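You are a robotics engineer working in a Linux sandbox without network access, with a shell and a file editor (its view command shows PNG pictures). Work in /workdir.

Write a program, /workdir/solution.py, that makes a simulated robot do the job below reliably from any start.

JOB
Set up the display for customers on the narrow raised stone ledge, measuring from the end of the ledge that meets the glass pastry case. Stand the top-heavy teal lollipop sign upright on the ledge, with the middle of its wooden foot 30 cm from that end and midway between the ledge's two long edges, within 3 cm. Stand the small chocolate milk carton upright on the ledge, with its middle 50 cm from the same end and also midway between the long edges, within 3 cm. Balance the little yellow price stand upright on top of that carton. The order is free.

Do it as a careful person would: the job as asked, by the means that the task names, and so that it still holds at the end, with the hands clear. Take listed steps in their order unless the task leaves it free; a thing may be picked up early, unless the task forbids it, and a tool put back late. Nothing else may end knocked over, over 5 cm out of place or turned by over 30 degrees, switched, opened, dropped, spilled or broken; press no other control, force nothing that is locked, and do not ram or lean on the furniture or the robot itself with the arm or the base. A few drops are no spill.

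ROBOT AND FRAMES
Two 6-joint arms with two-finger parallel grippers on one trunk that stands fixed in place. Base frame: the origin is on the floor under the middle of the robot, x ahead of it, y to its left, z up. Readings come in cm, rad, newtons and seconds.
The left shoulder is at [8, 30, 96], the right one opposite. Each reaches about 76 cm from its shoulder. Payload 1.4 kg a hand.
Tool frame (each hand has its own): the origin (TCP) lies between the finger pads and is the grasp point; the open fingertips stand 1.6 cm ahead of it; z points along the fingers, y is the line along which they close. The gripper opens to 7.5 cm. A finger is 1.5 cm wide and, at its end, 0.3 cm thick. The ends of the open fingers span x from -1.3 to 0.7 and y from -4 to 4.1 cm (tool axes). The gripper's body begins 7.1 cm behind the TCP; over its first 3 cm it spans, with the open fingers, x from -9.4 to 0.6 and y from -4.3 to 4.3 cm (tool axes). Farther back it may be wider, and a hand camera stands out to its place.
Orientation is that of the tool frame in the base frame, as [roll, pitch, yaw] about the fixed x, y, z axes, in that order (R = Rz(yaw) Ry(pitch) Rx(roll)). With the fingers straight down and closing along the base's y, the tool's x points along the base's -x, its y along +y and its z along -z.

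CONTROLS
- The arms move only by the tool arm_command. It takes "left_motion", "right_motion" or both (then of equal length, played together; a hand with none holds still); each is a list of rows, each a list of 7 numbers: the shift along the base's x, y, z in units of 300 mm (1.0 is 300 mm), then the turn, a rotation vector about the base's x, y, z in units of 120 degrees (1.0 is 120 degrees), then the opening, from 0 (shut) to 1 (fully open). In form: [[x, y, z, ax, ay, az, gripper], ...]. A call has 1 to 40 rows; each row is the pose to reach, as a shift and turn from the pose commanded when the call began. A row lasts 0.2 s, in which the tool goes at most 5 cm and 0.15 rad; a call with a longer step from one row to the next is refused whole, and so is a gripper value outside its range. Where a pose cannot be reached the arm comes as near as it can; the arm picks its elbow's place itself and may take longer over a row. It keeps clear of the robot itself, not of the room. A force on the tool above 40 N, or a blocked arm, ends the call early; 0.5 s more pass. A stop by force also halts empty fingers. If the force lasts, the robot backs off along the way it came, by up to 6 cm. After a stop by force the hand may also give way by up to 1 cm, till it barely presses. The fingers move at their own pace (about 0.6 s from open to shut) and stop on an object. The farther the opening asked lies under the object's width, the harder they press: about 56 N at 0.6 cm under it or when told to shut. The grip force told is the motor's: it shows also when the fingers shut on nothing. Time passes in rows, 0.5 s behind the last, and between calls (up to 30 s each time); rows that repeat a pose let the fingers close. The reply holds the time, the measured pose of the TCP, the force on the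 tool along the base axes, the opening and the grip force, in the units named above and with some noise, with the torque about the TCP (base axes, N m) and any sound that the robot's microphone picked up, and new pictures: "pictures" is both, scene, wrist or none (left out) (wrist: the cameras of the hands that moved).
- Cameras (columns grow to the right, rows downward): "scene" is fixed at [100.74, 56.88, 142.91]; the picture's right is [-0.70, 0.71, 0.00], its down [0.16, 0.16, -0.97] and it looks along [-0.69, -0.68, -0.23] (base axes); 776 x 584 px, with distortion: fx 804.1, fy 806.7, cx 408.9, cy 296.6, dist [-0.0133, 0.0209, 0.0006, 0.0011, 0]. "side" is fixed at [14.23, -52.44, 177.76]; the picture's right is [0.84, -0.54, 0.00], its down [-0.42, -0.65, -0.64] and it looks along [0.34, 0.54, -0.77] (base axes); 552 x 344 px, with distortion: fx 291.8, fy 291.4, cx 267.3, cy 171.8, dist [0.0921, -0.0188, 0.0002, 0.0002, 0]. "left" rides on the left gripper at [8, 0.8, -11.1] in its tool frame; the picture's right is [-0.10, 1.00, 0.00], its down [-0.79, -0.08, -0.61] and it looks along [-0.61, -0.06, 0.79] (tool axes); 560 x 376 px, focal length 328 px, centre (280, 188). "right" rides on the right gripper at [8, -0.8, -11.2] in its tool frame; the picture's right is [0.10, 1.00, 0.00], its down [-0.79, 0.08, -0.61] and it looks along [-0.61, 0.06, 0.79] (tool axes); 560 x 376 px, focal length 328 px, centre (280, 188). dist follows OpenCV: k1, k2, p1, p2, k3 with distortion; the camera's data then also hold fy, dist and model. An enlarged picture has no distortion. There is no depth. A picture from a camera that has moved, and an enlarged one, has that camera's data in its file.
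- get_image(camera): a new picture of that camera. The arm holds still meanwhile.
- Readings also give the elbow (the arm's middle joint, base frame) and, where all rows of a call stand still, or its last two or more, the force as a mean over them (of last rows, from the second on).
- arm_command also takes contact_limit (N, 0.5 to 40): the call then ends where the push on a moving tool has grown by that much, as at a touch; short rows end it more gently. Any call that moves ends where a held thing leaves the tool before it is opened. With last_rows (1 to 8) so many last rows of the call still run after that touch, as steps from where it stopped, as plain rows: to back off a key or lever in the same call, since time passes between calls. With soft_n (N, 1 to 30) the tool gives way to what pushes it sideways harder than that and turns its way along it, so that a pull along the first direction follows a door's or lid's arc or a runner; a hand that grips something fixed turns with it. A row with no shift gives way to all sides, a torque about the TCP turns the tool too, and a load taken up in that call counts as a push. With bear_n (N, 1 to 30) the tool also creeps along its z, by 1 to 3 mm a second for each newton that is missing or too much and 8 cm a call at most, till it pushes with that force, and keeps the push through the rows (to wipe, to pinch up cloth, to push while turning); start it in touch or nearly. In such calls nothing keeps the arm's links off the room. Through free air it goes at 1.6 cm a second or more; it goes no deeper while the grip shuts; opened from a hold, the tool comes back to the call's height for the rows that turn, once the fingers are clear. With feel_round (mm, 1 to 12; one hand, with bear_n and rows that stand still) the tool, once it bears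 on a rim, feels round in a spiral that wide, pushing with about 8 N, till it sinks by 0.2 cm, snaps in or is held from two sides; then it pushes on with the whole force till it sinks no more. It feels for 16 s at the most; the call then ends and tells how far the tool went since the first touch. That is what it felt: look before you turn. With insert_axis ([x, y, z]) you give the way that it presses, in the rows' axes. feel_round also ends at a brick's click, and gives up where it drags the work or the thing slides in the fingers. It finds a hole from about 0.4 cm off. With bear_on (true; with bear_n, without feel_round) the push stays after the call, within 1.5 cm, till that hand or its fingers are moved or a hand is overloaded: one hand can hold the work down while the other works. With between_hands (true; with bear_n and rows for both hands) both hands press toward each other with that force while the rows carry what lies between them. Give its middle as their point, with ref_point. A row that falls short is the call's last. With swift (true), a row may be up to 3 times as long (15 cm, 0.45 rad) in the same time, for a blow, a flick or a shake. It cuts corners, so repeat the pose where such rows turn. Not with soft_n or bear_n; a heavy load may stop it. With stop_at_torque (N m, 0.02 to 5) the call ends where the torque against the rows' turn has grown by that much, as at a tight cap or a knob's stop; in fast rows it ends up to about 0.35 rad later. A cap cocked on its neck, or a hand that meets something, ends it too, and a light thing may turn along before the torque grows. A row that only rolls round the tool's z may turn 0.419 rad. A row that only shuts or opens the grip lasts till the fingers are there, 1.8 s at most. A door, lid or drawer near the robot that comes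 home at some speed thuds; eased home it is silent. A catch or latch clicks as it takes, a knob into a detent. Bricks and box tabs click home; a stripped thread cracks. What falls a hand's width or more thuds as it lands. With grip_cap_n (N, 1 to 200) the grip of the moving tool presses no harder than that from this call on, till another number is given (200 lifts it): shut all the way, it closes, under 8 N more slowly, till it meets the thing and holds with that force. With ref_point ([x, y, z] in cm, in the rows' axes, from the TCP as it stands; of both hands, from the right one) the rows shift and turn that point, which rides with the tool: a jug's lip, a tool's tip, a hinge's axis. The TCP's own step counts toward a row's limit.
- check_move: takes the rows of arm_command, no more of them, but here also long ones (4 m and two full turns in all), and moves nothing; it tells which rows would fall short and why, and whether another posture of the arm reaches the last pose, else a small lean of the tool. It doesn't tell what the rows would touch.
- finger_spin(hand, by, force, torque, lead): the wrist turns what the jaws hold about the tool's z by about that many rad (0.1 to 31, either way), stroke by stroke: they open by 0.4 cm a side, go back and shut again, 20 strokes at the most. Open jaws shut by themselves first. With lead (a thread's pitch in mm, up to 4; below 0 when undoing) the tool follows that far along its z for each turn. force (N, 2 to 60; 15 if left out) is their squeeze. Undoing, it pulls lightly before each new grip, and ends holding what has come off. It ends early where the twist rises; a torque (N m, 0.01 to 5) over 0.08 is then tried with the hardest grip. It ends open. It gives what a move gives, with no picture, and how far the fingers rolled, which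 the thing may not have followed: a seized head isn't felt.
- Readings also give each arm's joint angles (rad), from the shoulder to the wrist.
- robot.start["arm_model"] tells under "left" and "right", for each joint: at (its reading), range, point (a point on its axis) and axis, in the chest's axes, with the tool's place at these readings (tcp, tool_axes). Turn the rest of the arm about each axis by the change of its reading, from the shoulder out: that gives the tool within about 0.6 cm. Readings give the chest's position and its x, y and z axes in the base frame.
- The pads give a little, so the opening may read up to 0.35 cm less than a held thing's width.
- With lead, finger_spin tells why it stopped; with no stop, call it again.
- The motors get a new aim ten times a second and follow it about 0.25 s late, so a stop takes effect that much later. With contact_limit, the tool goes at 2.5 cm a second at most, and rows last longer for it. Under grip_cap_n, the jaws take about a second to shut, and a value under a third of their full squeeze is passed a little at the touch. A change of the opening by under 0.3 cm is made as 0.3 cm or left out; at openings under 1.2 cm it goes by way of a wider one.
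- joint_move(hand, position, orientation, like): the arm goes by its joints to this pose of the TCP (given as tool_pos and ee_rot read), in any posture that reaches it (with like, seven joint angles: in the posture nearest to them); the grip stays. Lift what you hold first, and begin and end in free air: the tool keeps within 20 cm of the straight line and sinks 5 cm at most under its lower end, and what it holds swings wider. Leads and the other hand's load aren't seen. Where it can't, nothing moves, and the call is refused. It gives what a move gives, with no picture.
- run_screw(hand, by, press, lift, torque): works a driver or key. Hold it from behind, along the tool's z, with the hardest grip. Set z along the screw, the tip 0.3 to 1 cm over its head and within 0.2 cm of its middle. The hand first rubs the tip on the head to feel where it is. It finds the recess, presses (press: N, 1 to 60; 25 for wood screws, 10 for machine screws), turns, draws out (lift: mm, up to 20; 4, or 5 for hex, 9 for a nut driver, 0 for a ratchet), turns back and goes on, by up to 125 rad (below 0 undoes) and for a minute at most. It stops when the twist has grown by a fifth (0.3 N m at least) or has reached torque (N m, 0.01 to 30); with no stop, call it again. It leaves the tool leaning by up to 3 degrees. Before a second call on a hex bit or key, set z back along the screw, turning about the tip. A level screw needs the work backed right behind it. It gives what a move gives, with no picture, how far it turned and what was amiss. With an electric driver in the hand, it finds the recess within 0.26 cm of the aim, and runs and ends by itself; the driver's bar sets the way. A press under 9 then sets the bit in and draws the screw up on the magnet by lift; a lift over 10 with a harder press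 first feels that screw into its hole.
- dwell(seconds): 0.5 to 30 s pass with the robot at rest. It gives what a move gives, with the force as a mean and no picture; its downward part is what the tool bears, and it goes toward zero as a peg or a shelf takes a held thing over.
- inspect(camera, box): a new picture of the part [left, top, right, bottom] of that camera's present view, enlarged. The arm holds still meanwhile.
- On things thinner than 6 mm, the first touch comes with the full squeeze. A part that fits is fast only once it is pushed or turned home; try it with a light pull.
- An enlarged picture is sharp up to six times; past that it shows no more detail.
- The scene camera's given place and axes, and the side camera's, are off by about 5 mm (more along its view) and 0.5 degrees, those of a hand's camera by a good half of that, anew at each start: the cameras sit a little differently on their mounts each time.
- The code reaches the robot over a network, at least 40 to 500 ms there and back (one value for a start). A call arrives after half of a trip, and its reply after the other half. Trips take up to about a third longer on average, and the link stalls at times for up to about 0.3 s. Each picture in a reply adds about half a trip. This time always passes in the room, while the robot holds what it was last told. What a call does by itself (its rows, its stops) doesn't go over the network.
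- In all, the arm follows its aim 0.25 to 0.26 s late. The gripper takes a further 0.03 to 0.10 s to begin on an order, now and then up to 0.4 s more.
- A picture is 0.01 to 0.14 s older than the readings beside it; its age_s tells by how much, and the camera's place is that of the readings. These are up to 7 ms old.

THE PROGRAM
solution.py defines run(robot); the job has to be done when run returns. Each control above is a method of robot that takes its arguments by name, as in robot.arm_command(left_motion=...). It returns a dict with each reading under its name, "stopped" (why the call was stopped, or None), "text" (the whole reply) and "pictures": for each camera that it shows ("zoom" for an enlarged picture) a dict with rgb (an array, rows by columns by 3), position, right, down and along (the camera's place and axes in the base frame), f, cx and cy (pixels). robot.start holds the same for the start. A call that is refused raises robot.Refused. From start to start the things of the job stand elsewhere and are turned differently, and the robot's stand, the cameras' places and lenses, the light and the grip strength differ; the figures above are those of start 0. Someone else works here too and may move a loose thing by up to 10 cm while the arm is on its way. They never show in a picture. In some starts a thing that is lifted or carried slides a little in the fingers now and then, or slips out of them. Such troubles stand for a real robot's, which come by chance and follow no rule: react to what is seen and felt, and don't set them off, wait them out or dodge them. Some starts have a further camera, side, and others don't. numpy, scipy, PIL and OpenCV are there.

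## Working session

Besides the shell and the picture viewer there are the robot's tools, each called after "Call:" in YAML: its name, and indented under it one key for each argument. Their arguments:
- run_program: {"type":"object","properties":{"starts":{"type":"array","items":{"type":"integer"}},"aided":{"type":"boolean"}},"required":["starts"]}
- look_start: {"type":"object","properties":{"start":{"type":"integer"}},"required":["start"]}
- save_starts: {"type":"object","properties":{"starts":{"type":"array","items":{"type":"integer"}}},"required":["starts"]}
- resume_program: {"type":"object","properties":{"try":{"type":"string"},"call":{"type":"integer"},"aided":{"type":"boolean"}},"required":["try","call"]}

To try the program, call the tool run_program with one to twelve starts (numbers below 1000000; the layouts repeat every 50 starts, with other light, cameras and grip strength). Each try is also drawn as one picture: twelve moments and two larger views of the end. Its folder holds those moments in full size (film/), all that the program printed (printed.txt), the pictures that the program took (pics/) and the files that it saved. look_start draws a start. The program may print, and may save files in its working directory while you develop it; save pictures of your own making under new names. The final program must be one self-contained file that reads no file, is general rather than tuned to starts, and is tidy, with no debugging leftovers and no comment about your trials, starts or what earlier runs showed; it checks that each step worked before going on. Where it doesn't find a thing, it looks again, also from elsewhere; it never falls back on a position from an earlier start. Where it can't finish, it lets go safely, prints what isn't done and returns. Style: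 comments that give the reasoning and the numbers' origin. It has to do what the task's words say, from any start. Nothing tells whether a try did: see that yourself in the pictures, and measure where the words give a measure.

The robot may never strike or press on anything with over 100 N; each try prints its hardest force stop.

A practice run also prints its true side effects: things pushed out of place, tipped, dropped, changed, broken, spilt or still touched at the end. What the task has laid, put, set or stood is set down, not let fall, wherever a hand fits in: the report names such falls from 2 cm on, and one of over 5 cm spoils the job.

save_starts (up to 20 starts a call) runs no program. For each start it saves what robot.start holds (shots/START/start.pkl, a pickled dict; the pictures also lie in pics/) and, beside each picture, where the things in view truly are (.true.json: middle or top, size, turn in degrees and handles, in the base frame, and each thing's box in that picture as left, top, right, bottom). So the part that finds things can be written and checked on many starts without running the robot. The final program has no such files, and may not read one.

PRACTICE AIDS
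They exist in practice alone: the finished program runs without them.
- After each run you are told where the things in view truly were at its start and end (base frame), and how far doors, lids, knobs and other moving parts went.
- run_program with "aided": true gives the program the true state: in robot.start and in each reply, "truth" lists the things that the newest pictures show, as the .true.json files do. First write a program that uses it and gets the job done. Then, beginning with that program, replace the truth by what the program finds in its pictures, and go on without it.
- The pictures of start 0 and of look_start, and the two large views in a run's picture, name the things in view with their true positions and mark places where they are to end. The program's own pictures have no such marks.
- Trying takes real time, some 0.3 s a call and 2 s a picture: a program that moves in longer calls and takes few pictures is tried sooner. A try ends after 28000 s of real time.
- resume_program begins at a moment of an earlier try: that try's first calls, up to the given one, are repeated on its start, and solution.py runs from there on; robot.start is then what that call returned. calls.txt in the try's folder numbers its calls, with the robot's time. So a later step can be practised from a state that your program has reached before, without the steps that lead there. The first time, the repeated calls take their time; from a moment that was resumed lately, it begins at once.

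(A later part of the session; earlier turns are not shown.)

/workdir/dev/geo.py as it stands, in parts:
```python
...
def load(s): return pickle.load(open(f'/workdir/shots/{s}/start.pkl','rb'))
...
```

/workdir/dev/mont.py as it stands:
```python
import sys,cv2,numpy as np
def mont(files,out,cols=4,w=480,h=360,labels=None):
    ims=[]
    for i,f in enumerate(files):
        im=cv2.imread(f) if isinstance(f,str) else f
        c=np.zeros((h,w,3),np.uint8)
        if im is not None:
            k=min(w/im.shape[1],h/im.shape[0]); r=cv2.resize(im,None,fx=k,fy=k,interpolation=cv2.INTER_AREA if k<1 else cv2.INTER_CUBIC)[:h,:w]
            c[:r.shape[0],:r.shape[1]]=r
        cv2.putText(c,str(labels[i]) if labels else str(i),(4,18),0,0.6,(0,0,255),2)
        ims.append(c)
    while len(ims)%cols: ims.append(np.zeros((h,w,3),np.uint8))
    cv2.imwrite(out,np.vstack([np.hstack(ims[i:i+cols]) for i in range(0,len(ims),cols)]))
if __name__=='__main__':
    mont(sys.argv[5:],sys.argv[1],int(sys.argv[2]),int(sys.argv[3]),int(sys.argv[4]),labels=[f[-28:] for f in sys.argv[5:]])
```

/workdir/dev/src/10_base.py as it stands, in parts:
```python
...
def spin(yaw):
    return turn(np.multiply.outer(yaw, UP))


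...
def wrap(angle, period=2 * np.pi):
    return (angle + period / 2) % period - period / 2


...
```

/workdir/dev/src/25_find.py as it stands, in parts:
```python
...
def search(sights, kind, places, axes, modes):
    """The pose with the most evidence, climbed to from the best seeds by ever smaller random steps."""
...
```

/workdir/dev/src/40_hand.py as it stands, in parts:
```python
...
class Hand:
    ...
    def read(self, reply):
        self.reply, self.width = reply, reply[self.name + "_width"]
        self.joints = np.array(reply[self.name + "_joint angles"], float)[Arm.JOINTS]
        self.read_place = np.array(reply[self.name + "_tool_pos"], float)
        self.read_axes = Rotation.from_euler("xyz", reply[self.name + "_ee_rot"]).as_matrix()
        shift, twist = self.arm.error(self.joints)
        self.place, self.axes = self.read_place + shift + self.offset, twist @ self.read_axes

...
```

Call:
run_program:
  starts: [20,21,22,23,24,25,26,27,28,29,30,31]

```text
start 20: the program ran to its end; ended at 274 s after 178 calls; force stops 0; side effects: none; picture: runs/029_start20/film.png
truly, at the start (base frame, cm): lollipop sign middle [55.0, -9.1, 116.9], turned -90.0 degrees; customers' ledge top [56.2, 41.2, 104.5], turned -90.0 degrees; chocolate milk carton middle [58.3, 21.3, 108.7], turned -87.0 degrees; price stand middle [56.8, 10.5, 106.1], turned 68.0 degrees; tumbler middle [70.0, 26.0, 94.6], turned -90.0 degrees; steel milk jug middle [70.5, 14.5, 95.5], turned 0.0 degrees
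truly, at the end (base frame, cm): lollipop sign middle [56.2, -23.8, 117.0], turned -90.0 degrees; customers' ledge top [56.2, 41.2, 104.5], turned -90.0 degrees; chocolate milk carton middle [55.9, -3.5, 108.7], turned -87.0 degrees; price stand middle [56.1, -2.6, 114.6], turned 0.0 degrees
The sign, the carton and the price stand are in place.

start 21: the program ran to its end; ended at 316 s after 203 calls; force stops 0; side effects: none; picture: runs/029_start21/film.png
truly, at the start (base frame, cm): lollipop sign middle [58.1, -9.0, 116.9], turned -90.0 degrees; customers' ledge top [56.2, 36.2, 104.5], turned -90.0 degrees; chocolate milk carton middle [55.6, 12.5, 108.7], turned 104.0 degrees; price stand middle [57.1, 4.6, 106.1], turned -136.0 degrees; tumbler middle [70.0, 21.0, 94.6], turned -90.0 degrees; steel milk jug middle [70.5, 9.5, 95.5], turned 0.0 degrees; espresso cup middle [75.5, 31.0, 92.8], turned 10.0 degrees
truly, at the end (base frame, cm): lollipop sign middle [56.8, -28.8, 117.0], turned -90.0 degrees; customers' ledge top [56.2, 36.2, 104.5], turned -90.0 degrees; chocolate milk carton middle [56.4, -8.8, 108.7], turned 100.0 degrees; price stand middle [57.9, -7.6, 114.6], turned -160.0 degrees
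The sign, the carton and the price stand are in place.

start 22: the program ran to its end; ended at 303 s after 183 calls; force stops 0; side effects: none; picture: runs/029_start22/film.png
truly, at the start (base frame, cm): lollipop sign middle [52.6, -21.5, 116.9], turned -90.0 degrees; customers' ledge top [51.2, 36.2, 104.5], turned -90.0 degrees; chocolate milk carton middle [52.0, 13.7, 108.7], turned 7.0 degrees; price stand middle [52.5, -1.2, 106.1], turned -27.0 degrees; tumbler middle [65.0, 21.0, 94.6], turned -90.0 degrees; sandwich press cord middle [62.2, 48.9, 91.0]; espresso cup middle [70.5, 31.0, 92.8], turned 10.0 degrees; steel milk jug middle [65.5, 9.5, 95.5], turned 0.0 degrees
truly, at the end (base frame, cm): lollipop sign middle [51.9, -29.2, 117.0], turned -91.0 degrees; customers' ledge top [51.2, 36.2, 104.5], turned -90.0 degrees; chocolate milk carton middle [50.8, -8.5, 108.7], turned -21.0 degrees; price stand middle [50.7, -8.5, 114.6], turned -20.0 degrees
The sign, the carton and the price stand are in place.

start 23: the program ran to its end; ended at 279 s after 192 calls; force stops 0; side effects: none; picture: runs/029_start23/film.png
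truly, at the start (base frame, cm): lollipop sign middle [55.4, 0.3, 116.9], turned -90.0 degrees; customers' ledge top [56.2, 46.2, 104.5], turned -90.0 degrees; chocolate milk carton middle [55.2, 25.8, 108.7], turned 49.0 degrees; price stand middle [53.8, 17.5, 106.1], turned -90.0 degrees; tumbler middle [70.0, 31.0, 94.6], turned -90.0 degrees; steel milk jug middle [70.5, 19.5, 95.5], turned 0.0 degrees; sugar pourer middle [68.5, 8.5, 96.7], turned -90.0 degrees
truly, at the end (base frame, cm): lollipop sign middle [56.2, -18.6, 117.0], turned -91.0 degrees; customers' ledge top [56.2, 46.2, 104.5], turned -90.0 degrees; chocolate milk carton middle [56.6, 1.9, 108.7], turned 1.0 degrees; price stand middle [57.0, 1.7, 114.6], turned -170.0 degrees
The sign, the carton and the price stand are in place.

start 24: the program ran to its end; ended at 257 s after 185 calls; force stops 0; side effects: none; picture: runs/029_start24/film.png
truly, at the start (base frame, cm): lollipop sign middle [50.6, -10.5, 116.9], turned -90.0 degrees; customers' ledge top [51.2, 41.2, 104.5], turned -90.0 degrees; chocolate milk carton middle [51.7, 17.1, 108.7], turned -131.0 degrees; price stand middle [53.7, 9.9, 106.1], turned -155.0 degrees; tumbler middle [65.0, 26.0, 94.6], turned -90.0 degrees; steel milk jug middle [65.5, 14.5, 95.5], turned 0.0 degrees; espresso cup middle [70.5, 36.0, 92.8], turned 10.0 degrees
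truly, at the end (base frame, cm): lollipop sign middle [51.5, -23.3, 117.0], turned -91.0 degrees; customers' ledge top [51.2, 41.2, 104.5], turned -90.0 degrees; chocolate milk carton middle [51.1, -2.8, 108.7], turned -129.0 degrees; price stand middle [51.6, -3.1, 114.6], turned -139.0 degrees
The sign, the carton and the price stand are in place.

start 25: the program ran to its end; ended at 377 s after 214 calls; force stops 0; side effects: none; picture: runs/029_start25/film.png
truly, at the start (base frame, cm): lollipop sign middle [51.6, -9.6, 116.9], turned -90.0 degrees; customers' ledge top [51.2, 41.2, 104.5], turned -90.0 degrees; chocolate milk carton middle [50.4, 29.2, 108.7], turned 51.0 degrees; price stand middle [49.9, 12.9, 106.1], turned 129.0 degrees; tumbler middle [65.0, 26.0, 94.6], turned -90.0 degrees; steel milk jug middle [65.5, 14.5, 95.5], turned 0.0 degrees; espresso cup middle [70.5, 36.0, 92.8], turned 10.0 degrees
truly, at the end (base frame, cm): lollipop sign middle [52.0, -23.4, 116.9], turned -87.0 degrees; customers' ledge top [51.2, 41.2, 104.5], turned -90.0 degrees; chocolate milk carton middle [51.0, -2.9, 108.7], turned -1.0 degrees; price stand middle [51.3, -3.2, 114.6], turned 170.0 degrees
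The sign has slid in the fingers; setting it down to take it afresh.
The sign, the carton and the price stand are in place.

start 26: the program ran to its end; ended at 340 s after 185 calls; force stops 0; side effects: none; picture: runs/029_start26/film.png
truly, at the start (base frame, cm): lollipop sign middle [53.3, -23.0, 116.9], turned -90.0 degrees; customers' ledge top [51.2, 31.2, 104.5], turned -90.0 degrees; chocolate milk carton middle [51.9, 22.7, 108.7], turned 147.0 degrees; price stand middle [54.0, -0.8, 106.1], turned -170.0 degrees; tumbler middle [65.0, 16.0, 94.6], turned -90.0 degrees; espresso cup middle [70.5, 26.0, 92.8], turned 10.0 degrees; sugar pourer middle [63.5, -6.5, 96.7], turned -90.0 degrees
truly, at the end (base frame, cm): lollipop sign middle [52.2, -33.3, 116.9], turned -90.0 degrees; customers' ledge top [51.2, 31.2, 104.5], turned -90.0 degrees; chocolate milk carton middle [51.5, -13.2, 108.7], turned 151.0 degrees; price stand middle [51.3, -14.0, 114.6], turned 160.0 degrees
The sign, the carton and the price stand are in place.

start 27: the program ran to its end; ended at 296 s after 187 calls; force stops 0; side effects: none; picture: runs/029_start27/film.png
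truly, at the start (base frame, cm): lollipop sign middle [51.6, -14.6, 116.9], turned -90.0 degrees; customers' ledge top [56.2, 36.2, 104.5], turned -90.0 degrees; chocolate milk carton middle [54.9, 22.2, 108.7], turned -111.0 degrees; price stand middle [54.9, 0.8, 106.1], turned -32.0 degrees; sandwich press plug middle [62.3, 43.0, 97.5], turned 90.0 degrees; tumbler middle [70.0, 21.0, 94.6], turned -90.0 degrees; sandwich press cord middle [67.2, 48.9, 91.0]; steel milk jug middle [70.5, 9.5, 95.5], turned 0.0 degrees; espresso cup middle [75.5, 31.0, 92.8], turned 10.0 degrees
truly, at the end (base frame, cm): lollipop sign middle [57.0, -28.6, 117.0], turned -90.0 degrees; customers' ledge top [56.2, 36.2, 104.5], turned -90.0 degrees; chocolate milk carton middle [56.5, -9.0, 108.7], turned -108.0 degrees; price stand middle [56.8, -8.4, 114.6], turned -10.0 degrees; sandwich press plug middle [62.3, 43.0, 97.5], turned 90.0 degrees
The sign, the carton and the price stand are in place.

start 28: the program ran to its end; ended at 271 s after 192 calls; force stops 0; side effects: none; picture: runs/029_start28/film.png
truly, at the start (base frame, cm): lollipop sign middle [51.9, -13.2, 116.9], turned -90.0 degrees; customers' ledge top [51.2, 41.2, 104.5], turned -90.0 degrees; chocolate milk carton middle [53.4, 15.7, 108.7], turned 154.0 degrees; price stand middle [50.7, 5.5, 106.1], turned 28.0 degrees; tumbler middle [65.0, 26.0, 94.6], turned -90.0 degrees; steel milk jug middle [65.5, 14.5, 95.5], turned 0.0 degrees; espresso cup middle [70.5, 36.0, 92.8], turned 10.0 degrees
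truly, at the end (base frame, cm): lollipop sign middle [51.8, -23.8, 117.0], turned -89.0 degrees; customers' ledge top [51.2, 41.2, 104.5], turned -90.0 degrees; chocolate milk carton middle [51.3, -3.3, 108.7], turned 150.0 degrees; price stand middle [51.3, -2.8, 114.6], turned -20.0 degrees
The sign, the carton and the price stand are in place.

start 29: the program ran to its end; ended at 386 s after 207 calls; force stops 0; side effects: none; picture: runs/029_start29/film.png
truly, at the start (base frame, cm): lollipop sign middle [53.0, -9.1, 116.9], turned -90.0 degrees; customers' ledge top [51.2, 41.2, 104.5], turned -90.0 degrees; chocolate milk carton middle [50.3, 32.5, 108.7], turned 146.0 degrees; price stand middle [51.3, 12.1, 106.1], turned -83.0 degrees; tumbler middle [65.0, 26.0, 94.6], turned -90.0 degrees; steel milk jug middle [65.5, 14.5, 95.5], turned 0.0 degrees; espresso cup middle [70.5, 36.0, 92.8], turned 10.0 degrees
truly, at the end (base frame, cm): lollipop sign middle [51.9, -23.6, 117.0], turned -97.0 degrees; customers' ledge top [51.2, 41.2, 104.5], turned -90.0 degrees; chocolate milk carton middle [51.0, -3.7, 108.7], turned 150.0 degrees; price stand middle [51.7, -3.2, 114.6], turned -20.0 degrees
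The sign has slid in the fingers; setting it down to take it afresh.
The sign, the carton and the price stand are in place.

start 30: the program ran to its end; ended at 271 s after 192 calls; force stops 0; side effects: none; picture: runs/029_start30/film.png
truly, at the start (base frame, cm): lollipop sign middle [43.7, -20.4, 116.9], turned -90.0 degrees; customers' ledge top [46.2, 36.2, 104.5], turned -90.0 degrees; chocolate milk carton middle [44.5, 15.5, 108.7], turned 168.0 degrees; price stand middle [46.1, 3.7, 106.1], turned 152.0 degrees; sandwich press plug middle [52.3, 43.0, 97.5], turned 90.0 degrees; tumbler middle [60.0, 21.0, 94.6], turned -90.0 degrees; sandwich press cord middle [57.2, 48.9, 91.0]; espresso cup middle [65.5, 31.0, 92.8], turned 10.0 degrees; steel milk jug middle [60.5, 9.5, 95.5], turned 0.0 degrees; sugar pourer middle [58.5, -1.5, 96.7], turned -90.0 degrees
truly, at the end (base frame, cm): lollipop sign middle [46.9, -29.1, 117.0], turned -90.0 degrees; customers' ledge top [46.2, 36.2, 104.5], turned -90.0 degrees; chocolate milk carton middle [46.3, -9.2, 108.7], turned 161.0 degrees; price stand middle [46.4, -9.5, 114.6], turned 171.0 degrees; sandwich press plug middle [52.3, 43.0, 97.5], turned 90.0 degrees; tumbler middle [60.0, 21.0, 94.6], turned -90.0 degrees; sandwich press cord middle [57.2, 48.9, 91.0]
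The sign, the carton and the price stand are in place.

start 31: the program ran to its end; ended at 292 s after 185 calls; force stops 0; side effects: none; picture: runs/029_start31/film.png
truly, at the start (base frame, cm): lollipop sign middle [53.7, -15.0, 116.9], turned -90.0 degrees; customers' ledge top [51.2, 36.2, 104.5], turned -90.0 degrees; chocolate milk carton middle [52.4, 22.6, 108.7], turned -122.0 degrees; price stand middle [53.0, 0.8, 106.1], turned 36.0 degrees; tumbler middle [65.0, 21.0, 94.6], turned -90.0 degrees; espresso cup middle [70.5, 31.0, 92.8], turned 10.0 degrees; steel milk jug middle [65.5, 9.5, 95.5], turned 0.0 degrees
truly, at the end (base frame, cm): lollipop sign middle [51.7, -29.4, 117.0], turned -90.0 degrees; customers' ledge top [51.2, 36.2, 104.5], turned -90.0 degrees; chocolate milk carton middle [50.9, -9.4, 108.7], turned -118.0 degrees; price stand middle [50.5, -9.0, 114.6], turned 50.0 degrees
The sign, the carton and the price stand are in place.
```

View /workdir/runs/029_start21/film.png

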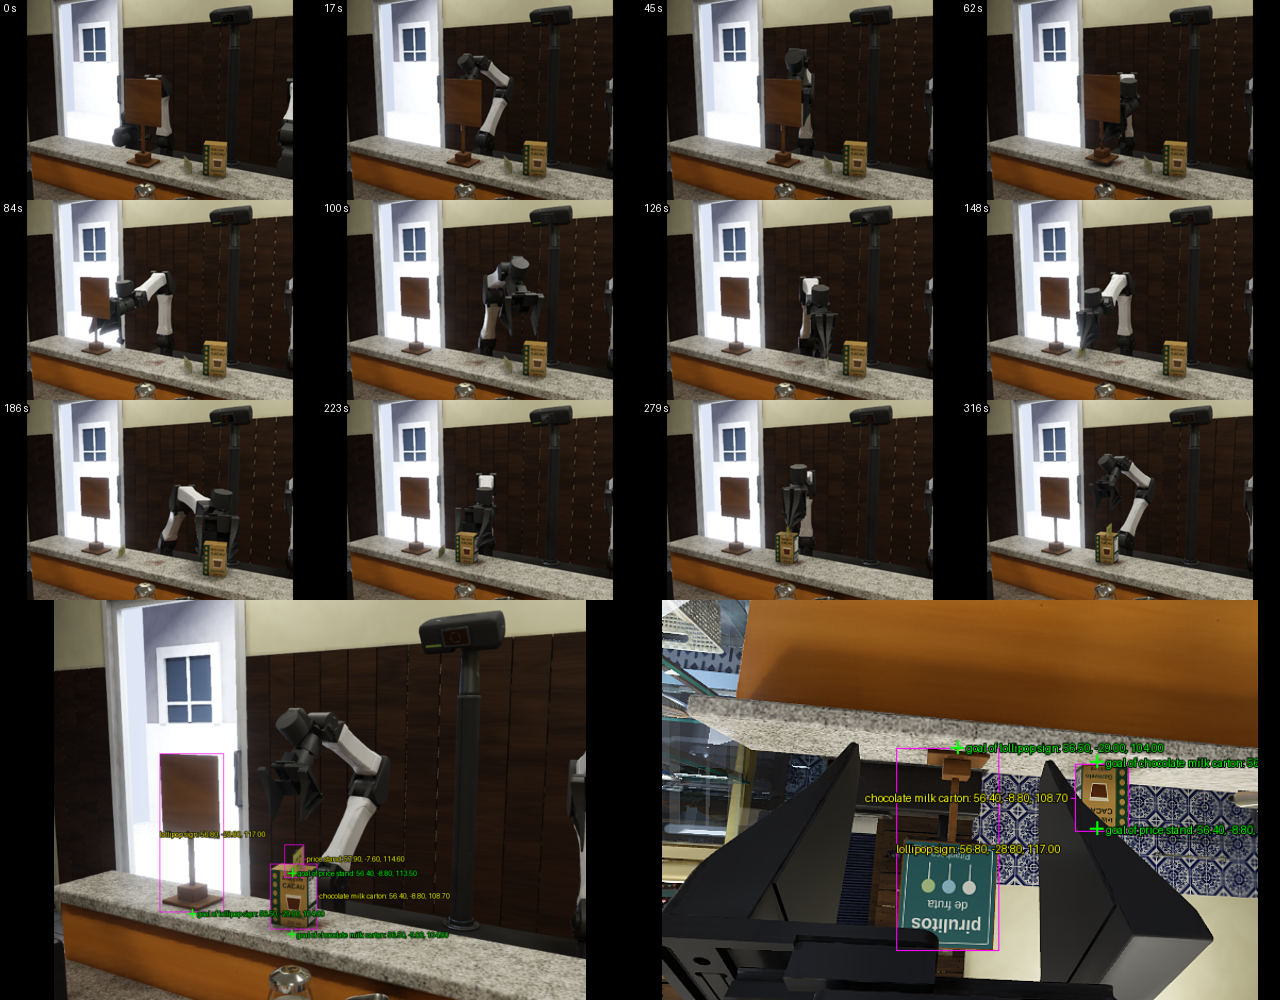

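```bash
cd /workdir/dev; cat > t34.py <<'EOF'
from lib import *
rows=[]
for f in sorted(glob.glob('/workdir/runs/01[79]_*/dev.txt')+glob.glob('/workdir/runs/02[178]_*/dev.txt')+glob.glob('/workdir/runs/03*/dev.txt')):
    if len(sys.argv)>1 and f.split('/')[-2][:3] not in sys.argv[1:]: continue
    T=open(f).read().split('\n'); i=max(j for j,l in enumerate(T) if l.startswith('stand ') )
    az=np.radians(float(re.search(r'>(-?\d+)',T[i]).group(1))); hand=T[i].split()[1]
    def err(l): return np.array(eval(re.search(r'\((-?[\d.]+,-?[\d.]+,-?[\d.]+)\)',l).group(0)))
    def tr(l): return np.array(eval(re.search(r'\[.*?\]',l).group(0))), float(re.search(r' y(-?\d+)',l).group(1))
    ca=[l for l in T[:i] if ' ca ' in l][-1]; st=[l for l in T[:i] if ' st ' in l][-1]; held=[l for l in T[i:] if 'held#' in l]; fin=[l for l in T[i:] if ' st ' in l][-1]
    A=spin(az); c,cy=tr(ca); s,sy=tr(fin); d=s-c; dc=d@spin(np.radians(cy))
    rows.append([(err(ca)@A)[0],(err(st)@A)[0],(err(held[0])@A)[0],(err(held[1])@A)[0],((tr(held[1])[0]-c)@A)[0],(d@A)[0],dc[1]])
    print(f.split('/')[-2][:3],f.split('/')[-2][-3:],hand,ca.split()[2],'%4.0f rel %3.0f'%(np.degrees(az),abs(wrap(sy-cy,180))),np.array(rows[-1]).round(1)) if abs(rows[-1][5])>.7 or abs(dc[1])>.9 else 0
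R=np.array(rows); print(len(R),'ca err, st err, held0, held1, hover off, final along, across carton'); print(R.mean(0),R.std(0)); print('st-ca',(R[:,1]-R[:,0]).mean().round(2),(R[:,1]-R[:,0]).std().round(2),'held1-ca',(R[:,3]-R[:,0]).mean().round(2),(R[:,3]-R[:,0]).std().round(2),'settle',(R[:,5]+R[:,3]-R[:,0]).mean().round(2),(R[:,5]+R[:,3]-R[:,0]).std().round(2))
EOF
python3 t34.py
```

```text
017 162 r r    0 rel  10 [0.3 0.2 0.2 0.1 0.2 0.  1.1]
017 165 r r  -10 rel   1 [ 0.7  0.5  0.5  0.7  0.1 -0.   1.2]
019 200 r r   20 rel  60 [ 0.  -0.2 -0.3 -0.2  0.1  0.7 -0.9]
027 265 r r  -10 rel   1 [0.7 0.5 0.6 0.7 0.1 0.  1. ]
027 305 l l  -20 rel  70 [ 1.   1.2  0.4  0.2  0.8  1.2 -1.1]
028 250 r r   10 rel  49 [ 0.7  0.7  0.6  0.5  0.   0.7 -0.9]
45 ca err, st err, held0, held1, hover off, final along, across carton
[ 0.41  0.48  0.44  0.37 -0.11  0.18  0.07] [0.55 0.59 0.49 0.49 0.72 0.29 0.59]
st-ca 0.07 0.28 held1-ca -0.03 0.22 settle 0.14 0.2
```

```bash
cd /workdir && wc -l solution.py && cmp solution.py dev/old/final_a.py && echo same && ls && ls dev dev/src && sed -n 1,140p solution.py
```

```text
1499 solution.py
same
__pycache__
dev
pics
runs
shots
solution.py
start0
dev:
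a.py
a0.txt
boot.py
build.sh
col.pkl
col.py
d.pkl
e1.py
e10.py
e11.py
e12.py
e2.py
e3.py
e4.py
e5.py
e6.py
e7.py
e8.py
e9.py
ed.py
err.pkl
ex1.py
ex2.py
geo.py
kin.py
lib.py
m1.png
m2.png
m3.png
mont.py
mot.py
mount.npy
odd.sh
old
p0.txt
p1.txt
pre.pkl
q0.txt
q1.txt
src
t1.py
t10.py
t11.py
t12.py
t13.py
t14.py
t15.py
t16.py
t17.py
t18.py
t19.py
t2.py
t20.py
t21.pkl
t21.py
t22.py
t23.py
t24.py
t25.py
t26.py
t27.py
t28.py
t29.py
t3.py
t30.py
t31.py
t32.py
t33.py
t34.py
t35.py
t36.py
t4.py
t5.py
t6.py
t7.py
t8.py
t9.py
tab.py
tplan.py
tplan2.py
vl.py
vv.py
zoom.pkl

dev/src:
10_base.py
20_see.py
25_find.py
30_plan.py
40_hand.py
50_job.py
90_aided.py
95_dev.py
96_exp.py
"""Set up the display on the stone ledge: the lollipop sign, the milk carton, and the price stand on the carton.

The hands' cameras find the ledge and the things, since the fixed ones see them too small or not at all. The
readings of a hand's turn are off by degrees, so every picture is first levelled by the room's straight edges.
The job then goes round one loop: plan the next pick and put, look closely, grip, check the hold, carry low,
feel the thing down, let go and look where it stands. A thing that has moved or slipped just gives another round.
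"""
from contextlib import suppress
from itertools import product

import cv2
import numpy as np
from scipy.spatial.transform import Rotation

# ----------------------------------------------------------------------------
# Measures (cm). Sizes of the things and the counter were measured on enlarged
# pictures; where anything stands is always taken from the cameras.
# ----------------------------------------------------------------------------
GOAL_FROM_END = {"sign": 30.0, "carton": 50.0}      # from the job's words
LEDGE_WIDTH, LEDGE_THICK = 14.0, 2.5
LEDGE_HEIGHT = 104.5     # over the floor
FRONT_SETBACK = 8.3      # the orange front lies so far behind the ledge's near edge
END_OVERHANG = 0.4       # and the stone ends so far beyond the orange front
CARTON_HEIGHT = 8.5
FULL_OPENING = 7.5

# Boxes (low corner, high corner) in a thing's own frame: origin in the middle
# of its foot, x along its long side, z up.
PARTS = {
    "sign": [((-4.0, -3.2, 0.0), (4.0, 3.2, 0.6)),          # foot plate
             ((-1.8, -1.75, 0.6), (1.8, 1.75, 2.9)),        # block
             ((-0.5, -0.5, 2.9), (0.5, 0.5, 11.3)),         # round post
             ((-6.2, -0.5, 11.3), (6.2, 0.15, 24.9))],      # board, teal towards -y
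    "carton": [((-3.0, -2.0, 0.0), (3.0, 2.0, CARTON_HEIGHT))],
    "stand": [((-3.4, -0.6, 0.0), (3.4, 0.6, 3.2))],
}
UP = np.array([0.0, 0.0, 1.0])


def turn(vector):
    """Rotation matrices of rotation vectors, for any leading shape."""
    vector = np.asarray(vector, float)
    matrices = Rotation.from_rotvec(vector.reshape(-1, 3)).as_matrix()
    return matrices.reshape(vector.shape[:-1] + (3, 3))


def turn_vector(matrix):
    vectors = Rotation.from_matrix(matrix.reshape(-1, 3, 3)).as_rotvec()
    return vectors.reshape(matrix.shape[:-2] + (3,))


def spin(yaw):
    return turn(np.multiply.outer(yaw, UP))


def flip(matrix):
    return np.swapaxes(matrix, -1, -2)


def apply(matrix, vector):
    return np.einsum("...ij,...j->...i", matrix, vector)


def unit(vectors):
    return vectors / np.linalg.norm(vectors, axis=-1, keepdims=True)


def wrap(angle, period=2 * np.pi):
    return (angle + period / 2) % period - period / 2


def tool_axes(heading, dip):
    """Fingers pointing along `heading`, `dip` below level, and closing level."""
    level = np.array([[0.0, 0, 1], [0, 1, 0], [-1, 0, 0]])
    return spin(heading) @ turn(np.multiply.outer(dip, [0.0, 1, 0])) @ level


class Thing:
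    """A thing's kind, the place of its foot's middle and its axes."""

    def __init__(self, kind, place, axes):
        self.kind, self.place, self.axes = kind, np.array(place, float), axes

    @property
    def yaw(self):
        return np.arctan2(self.axes[1, 0], self.axes[0, 0])

    def carried(self, first, second):
        """The thing after a tool that holds it has gone from one pose to another."""
        twist = second[1] @ first[1].T
        return Thing(self.kind, second[0] + twist @ (self.place - first[0]), twist @ self.axes)

    def boxes(self):
        """(centre, axes, half size) of each part."""
        return [(self.place + self.axes @ np.add(low, high) / 2, self.axes, np.subtract(high, low) / 2)
                for low, high in PARTS[self.kind]]


class Ledge:
    """The ledge runs along y: x of its near edge, y of its end, z of its top."""

    def __init__(self, near, end, top):
        self.near, self.end, self.top = near, end, top

    def spot(self, from_end):
        return np.array([self.near + LEDGE_WIDTH / 2, self.end + from_end, self.top])

    def boxes(self):
        near, end, top = self.near, self.end, self.top
        spans = [((near, end, top - LEDGE_THICK), (near + LEDGE_WIDTH, end + 200, top)),
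                 ((near + FRONT_SETBACK, end, 0), (near + 80, end + 200, top - 1)),    # counter and crockery
                 ((near + LEDGE_WIDTH + 4, end, 0), (near + 80, end + 200, top + 25)),  # till and machines
                 ((near - 2, end - 100, 0), (near + 80, end, top + 35))]                # pastry case
        return [(np.add(low, high) / 2, np.eye(3), np.subtract(high, low) / 2) for low, high in spans]


def all_boxes(things):
    return [box for thing in things for box in thing.boxes()]


def clearance(centres, radii, boxes):
    """Smallest gap between spheres (..., n, 3) and boxes, for each leading index."""
    gap = np.full(centres.shape[:-2], 99.0)
    for centre, axes, half in boxes:
        beyond = np.abs((centres - centre) @ axes) - half
        distance = np.linalg.norm(np.maximum(beyond, 0), axis=-1) + np.minimum(beyond.max(-1), 0)
        gap = np.minimum(gap, (distance - radii).min(-1))
    return gap


def chain(start, end, count):
    return np.linspace(np.array(start, float), np.array(end, float), count)


def hand_spheres(opening):
    """The hand as spheres (x, y, z, radius) in the tool frame, from its data sheet and pictures."""
    rows = [chain((-1.5, 0, -11.3, 0.8), (7.5, 0, -12, 0.8), 7),        # camera rod
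            chain((8.75, -0.9, -12.2, 1.85), (8.75, 0.9, -12.2, 1.85), 2),   # camera, on either side
            chain((-4.4, 0, -10, 3.2), (-4.4, 0, -17, 3.4), 3)]         # grip and roll motors
    for x in np.linspace(-8.2, -0.6, 4):                                # finger rails
```

Call:
run_program:
  starts: [32,33,34,35,36,37,38,39]

```text
start 32: the program ran to its end; ended at 316 s after 214 calls; force stops 0; side effects: none; picture: runs/030_start32/film.png
truly, at the start (base frame, cm): lollipop sign middle [56.6, -9.8, 116.9], turned -90.0 degrees; chocolate milk carton middle [57.9, 36.3, 108.7], turned 43.0 degrees; price stand middle [55.0, 16.0, 106.1], turned -27.0 degrees; tumbler middle [70.0, 31.0, 94.6], turned -90.0 degrees; steel milk jug middle [70.5, 19.5, 95.5], turned 0.0 degrees; sugar pourer middle [68.5, 8.5, 96.7], turned -90.0 degrees
truly, at the end (base frame, cm): lollipop sign middle [56.7, -19.3, 116.9], turned -90.0 degrees; chocolate milk carton middle [56.7, 0.9, 108.7], turned -29.0 degrees; price stand middle [56.9, 1.5, 114.6], turned 0.0 degrees
The carton has slid in the fingers; setting it down to take it afresh.
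The sign, the carton and the price stand are in place.

start 33: the program ran to its end; ended at 297 s after 180 calls; force stops 0; side effects: none; picture: runs/030_start33/film.png
truly, at the start (base frame, cm): lollipop sign middle [59.2, -11.1, 116.9], turned -90.0 degrees; customers' ledge top [56.2, 36.2, 104.5], turned -90.0 degrees; chocolate milk carton middle [60.5, 17.7, 108.7], turned 107.0 degrees; price stand middle [58.0, 9.5, 106.1], turned 143.0 degrees; tumbler middle [70.0, 21.0, 94.6], turned -90.0 degrees; steel milk jug middle [70.5, 9.5, 95.5], turned 0.0 degrees; espresso cup middle [75.5, 31.0, 92.8], turned 10.0 degrees
truly, at the end (base frame, cm): lollipop sign middle [56.7, -29.1, 117.0], turned -90.0 degrees; customers' ledge top [56.2, 36.2, 104.5], turned -90.0 degrees; chocolate milk carton middle [56.4, -9.3, 108.7], turned 51.0 degrees; price stand middle [56.1, -9.3, 114.6], turned 160.0 degrees
The sign, the carton and the price stand are in place.

start 34: the program ran to its end; ended at 253 s after 183 calls; force stops 0; side effects: none; picture: runs/030_start34/film.png
truly, at the start (base frame, cm): lollipop sign middle [52.5, -20.6, 116.9], turned -90.0 degrees; customers' ledge top [51.2, 36.2, 104.5], turned -90.0 degrees; chocolate milk carton middle [50.0, 12.9, 108.7], turned -150.0 degrees; price stand middle [50.1, -1.8, 106.1], turned -176.0 degrees; tumbler middle [65.0, 21.0, 94.6], turned -90.0 degrees; espresso cup middle [70.5, 31.0, 92.8], turned 10.0 degrees; steel milk jug middle [65.5, 9.5, 95.5], turned 0.0 degrees
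truly, at the end (base frame, cm): lollipop sign middle [51.6, -28.2, 117.0], turned -90.0 degrees; customers' ledge top [51.2, 36.2, 104.5], turned -90.0 degrees; chocolate milk carton middle [51.4, -7.8, 108.7], turned -150.0 degrees; price stand middle [51.6, -7.8, 114.6], turned -149.0 degrees
The sign, the carton and the price stand are in place.

start 35: the program ran to its end; ended at 247 s after 186 calls; force stops 0; side effects: none; picture: runs/030_start35/film.png
truly, at the start (base frame, cm): lollipop sign middle [47.9, -7.6, 116.9], turned -90.0 degrees; customers' ledge top [46.2, 41.2, 104.5], turned -90.0 degrees; chocolate milk carton middle [47.0, 11.3, 108.7], turned -126.0 degrees; price stand middle [48.3, 3.2, 106.1], turned -12.0 degrees; sandwich press plug middle [52.3, 48.0, 97.5], turned 90.0 degrees; tumbler middle [60.0, 26.0, 94.6], turned -90.0 degrees; steel milk jug middle [60.5, 14.5, 95.5], turned 0.0 degrees; espresso cup middle [65.5, 36.0, 92.8], turned 10.0 degrees; sandwich press cord middle [57.2, 53.9, 91.0]; sugar pourer middle [58.5, 3.5, 96.7], turned -90.0 degrees
truly, at the end (base frame, cm): lollipop sign middle [47.2, -23.8, 116.9], turned -91.0 degrees; customers' ledge top [46.2, 41.2, 104.5], turned -90.0 degrees; chocolate milk carton middle [46.4, -3.4, 108.7], turned -130.0 degrees; price stand middle [46.3, -2.8, 114.6], turned 40.0 degrees; sandwich press plug middle [52.3, 48.0, 97.5], turned 90.0 degrees; tumbler middle [60.0, 26.0, 94.6], turned -90.0 degrees; steel milk jug middle [60.5, 14.5, 95.5], turned 0.0 degrees
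The sign, the carton and the price stand are in place.

start 36: the program ran to its end; ended at 676 s after 337 calls; force stops 0; side effects: none; picture: runs/030_start36/film.png
truly, at the start (base frame, cm): lollipop sign middle [52.8, -12.7, 116.9], turned -90.0 degrees; customers' ledge top [51.2, 41.2, 104.5], turned -90.0 degrees; chocolate milk carton middle [53.7, 10.9, 108.7], turned 33.0 degrees; price stand middle [50.9, 4.8, 106.1], turned 8.0 degrees; tumbler middle [65.0, 26.0, 94.6], turned -90.0 degrees; steel milk jug middle [65.5, 14.5, 95.5], turned 0.0 degrees; espresso cup middle [70.5, 36.0, 92.8], turned 10.0 degrees
truly, at the end (base frame, cm): lollipop sign middle [51.6, -24.2, 117.0], turned -90.0 degrees; customers' ledge top [51.2, 41.2, 104.5], turned -90.0 degrees; chocolate milk carton middle [51.5, -3.6, 108.7], turned 21.0 degrees; price stand middle [51.7, -2.7, 114.6], turned 20.0 degrees; tumbler middle [65.0, 26.0, 94.6], turned -90.0 degrees
The carton has slid in the fingers; setting it down to take it afresh.
The sign, the carton and the price stand are in place.

start 37: the program ran to its end; ended at 393 s after 222 calls; force stops 0; side effects: none; picture: runs/030_start37/film.png
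truly, at the start (base frame, cm): lollipop sign middle [60.1, -13.4, 116.9], turned -90.0 degrees; customers' ledge top [56.2, 36.2, 104.5], turned -90.0 degrees; chocolate milk carton middle [60.4, 21.3, 108.7], turned 58.0 degrees; price stand middle [57.6, 9.5, 106.1], turned -26.0 degrees; tumbler middle [70.0, 21.0, 94.6], turned -90.0 degrees; steel milk jug middle [70.5, 9.5, 95.5], turned 0.0 degrees; espresso cup middle [75.5, 31.0, 92.8], turned 10.0 degrees
truly, at the end (base frame, cm): lollipop sign middle [56.9, -28.1, 117.0], turned -86.0 degrees; customers' ledge top [56.2, 36.2, 104.5], turned -90.0 degrees; chocolate milk carton middle [56.0, -8.7, 108.7], turned 50.0 degrees; price stand middle [55.6, -8.5, 114.6], turned 40.0 degrees
The sign has slid in the fingers; setting it down to take it afresh.
The sign, the carton and the price stand are in place.

start 38: the program ran to its end; ended at 271 s after 183 calls; force stops 0; side effects: none; picture: runs/030_start38/film.png
truly, at the start (base frame, cm): lollipop sign middle [48.9, -6.4, 116.9], turned -90.0 degrees; customers' ledge top [51.2, 41.2, 104.5], turned -90.0 degrees; chocolate milk carton middle [50.5, 34.6, 108.7], turned -4.0 degrees; price stand middle [49.7, 11.6, 106.1], turned 19.0 degrees; tumbler middle [65.0, 26.0, 94.6], turned -90.0 degrees; steel milk jug middle [65.5, 14.5, 95.5], turned 0.0 degrees; espresso cup middle [70.5, 36.0, 92.8], turned 10.0 degrees
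truly, at the end (base frame, cm): lollipop sign middle [51.4, -23.2, 117.0], turned -90.0 degrees; customers' ledge top [51.2, 41.2, 104.5], turned -90.0 degrees; chocolate milk carton middle [50.7, -2.8, 108.7], turned -10.0 degrees; price stand middle [51.4, -1.8, 114.6], turned 0.0 degrees
The sign, the carton and the price stand are in place.

start 39: the program ran to its end; ended at 233 s after 144 calls; force stops 0; side effects: none; picture: runs/030_start39/film.png
truly, at the start (base frame, cm): lollipop sign middle [44.7, -8.8, 116.9], turned -90.0 degrees; customers' ledge top [46.2, 41.2, 104.5], turned -90.0 degrees; chocolate milk carton middle [48.3, 16.0, 108.7], turned -153.0 degrees; price stand middle [45.9, 9.9, 106.1], turned 164.0 degrees; tumbler middle [60.0, 26.0, 94.6], turned -90.0 degrees; steel milk jug middle [60.5, 14.5, 95.5], turned 0.0 degrees; espresso cup middle [65.5, 36.0, 92.8], turned 10.0 degrees; sugar pourer middle [58.5, 3.5, 96.7], turned -90.0 degrees
truly, at the end (base frame, cm): lollipop sign middle [47.0, -23.4, 117.0], turned -90.0 degrees; customers' ledge top [46.2, 41.2, 104.5], turned -90.0 degrees; chocolate milk carton middle [46.8, -2.9, 108.7], turned -150.0 degrees; price stand middle [47.1, -3.4, 114.6], turned 160.0 degrees; tumbler middle [60.0, 26.0, 94.6], turned -90.0 degrees; steel milk jug middle [60.5, 14.5, 95.5], turned 0.0 degrees
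The sign, the carton and the price stand are in place.
```

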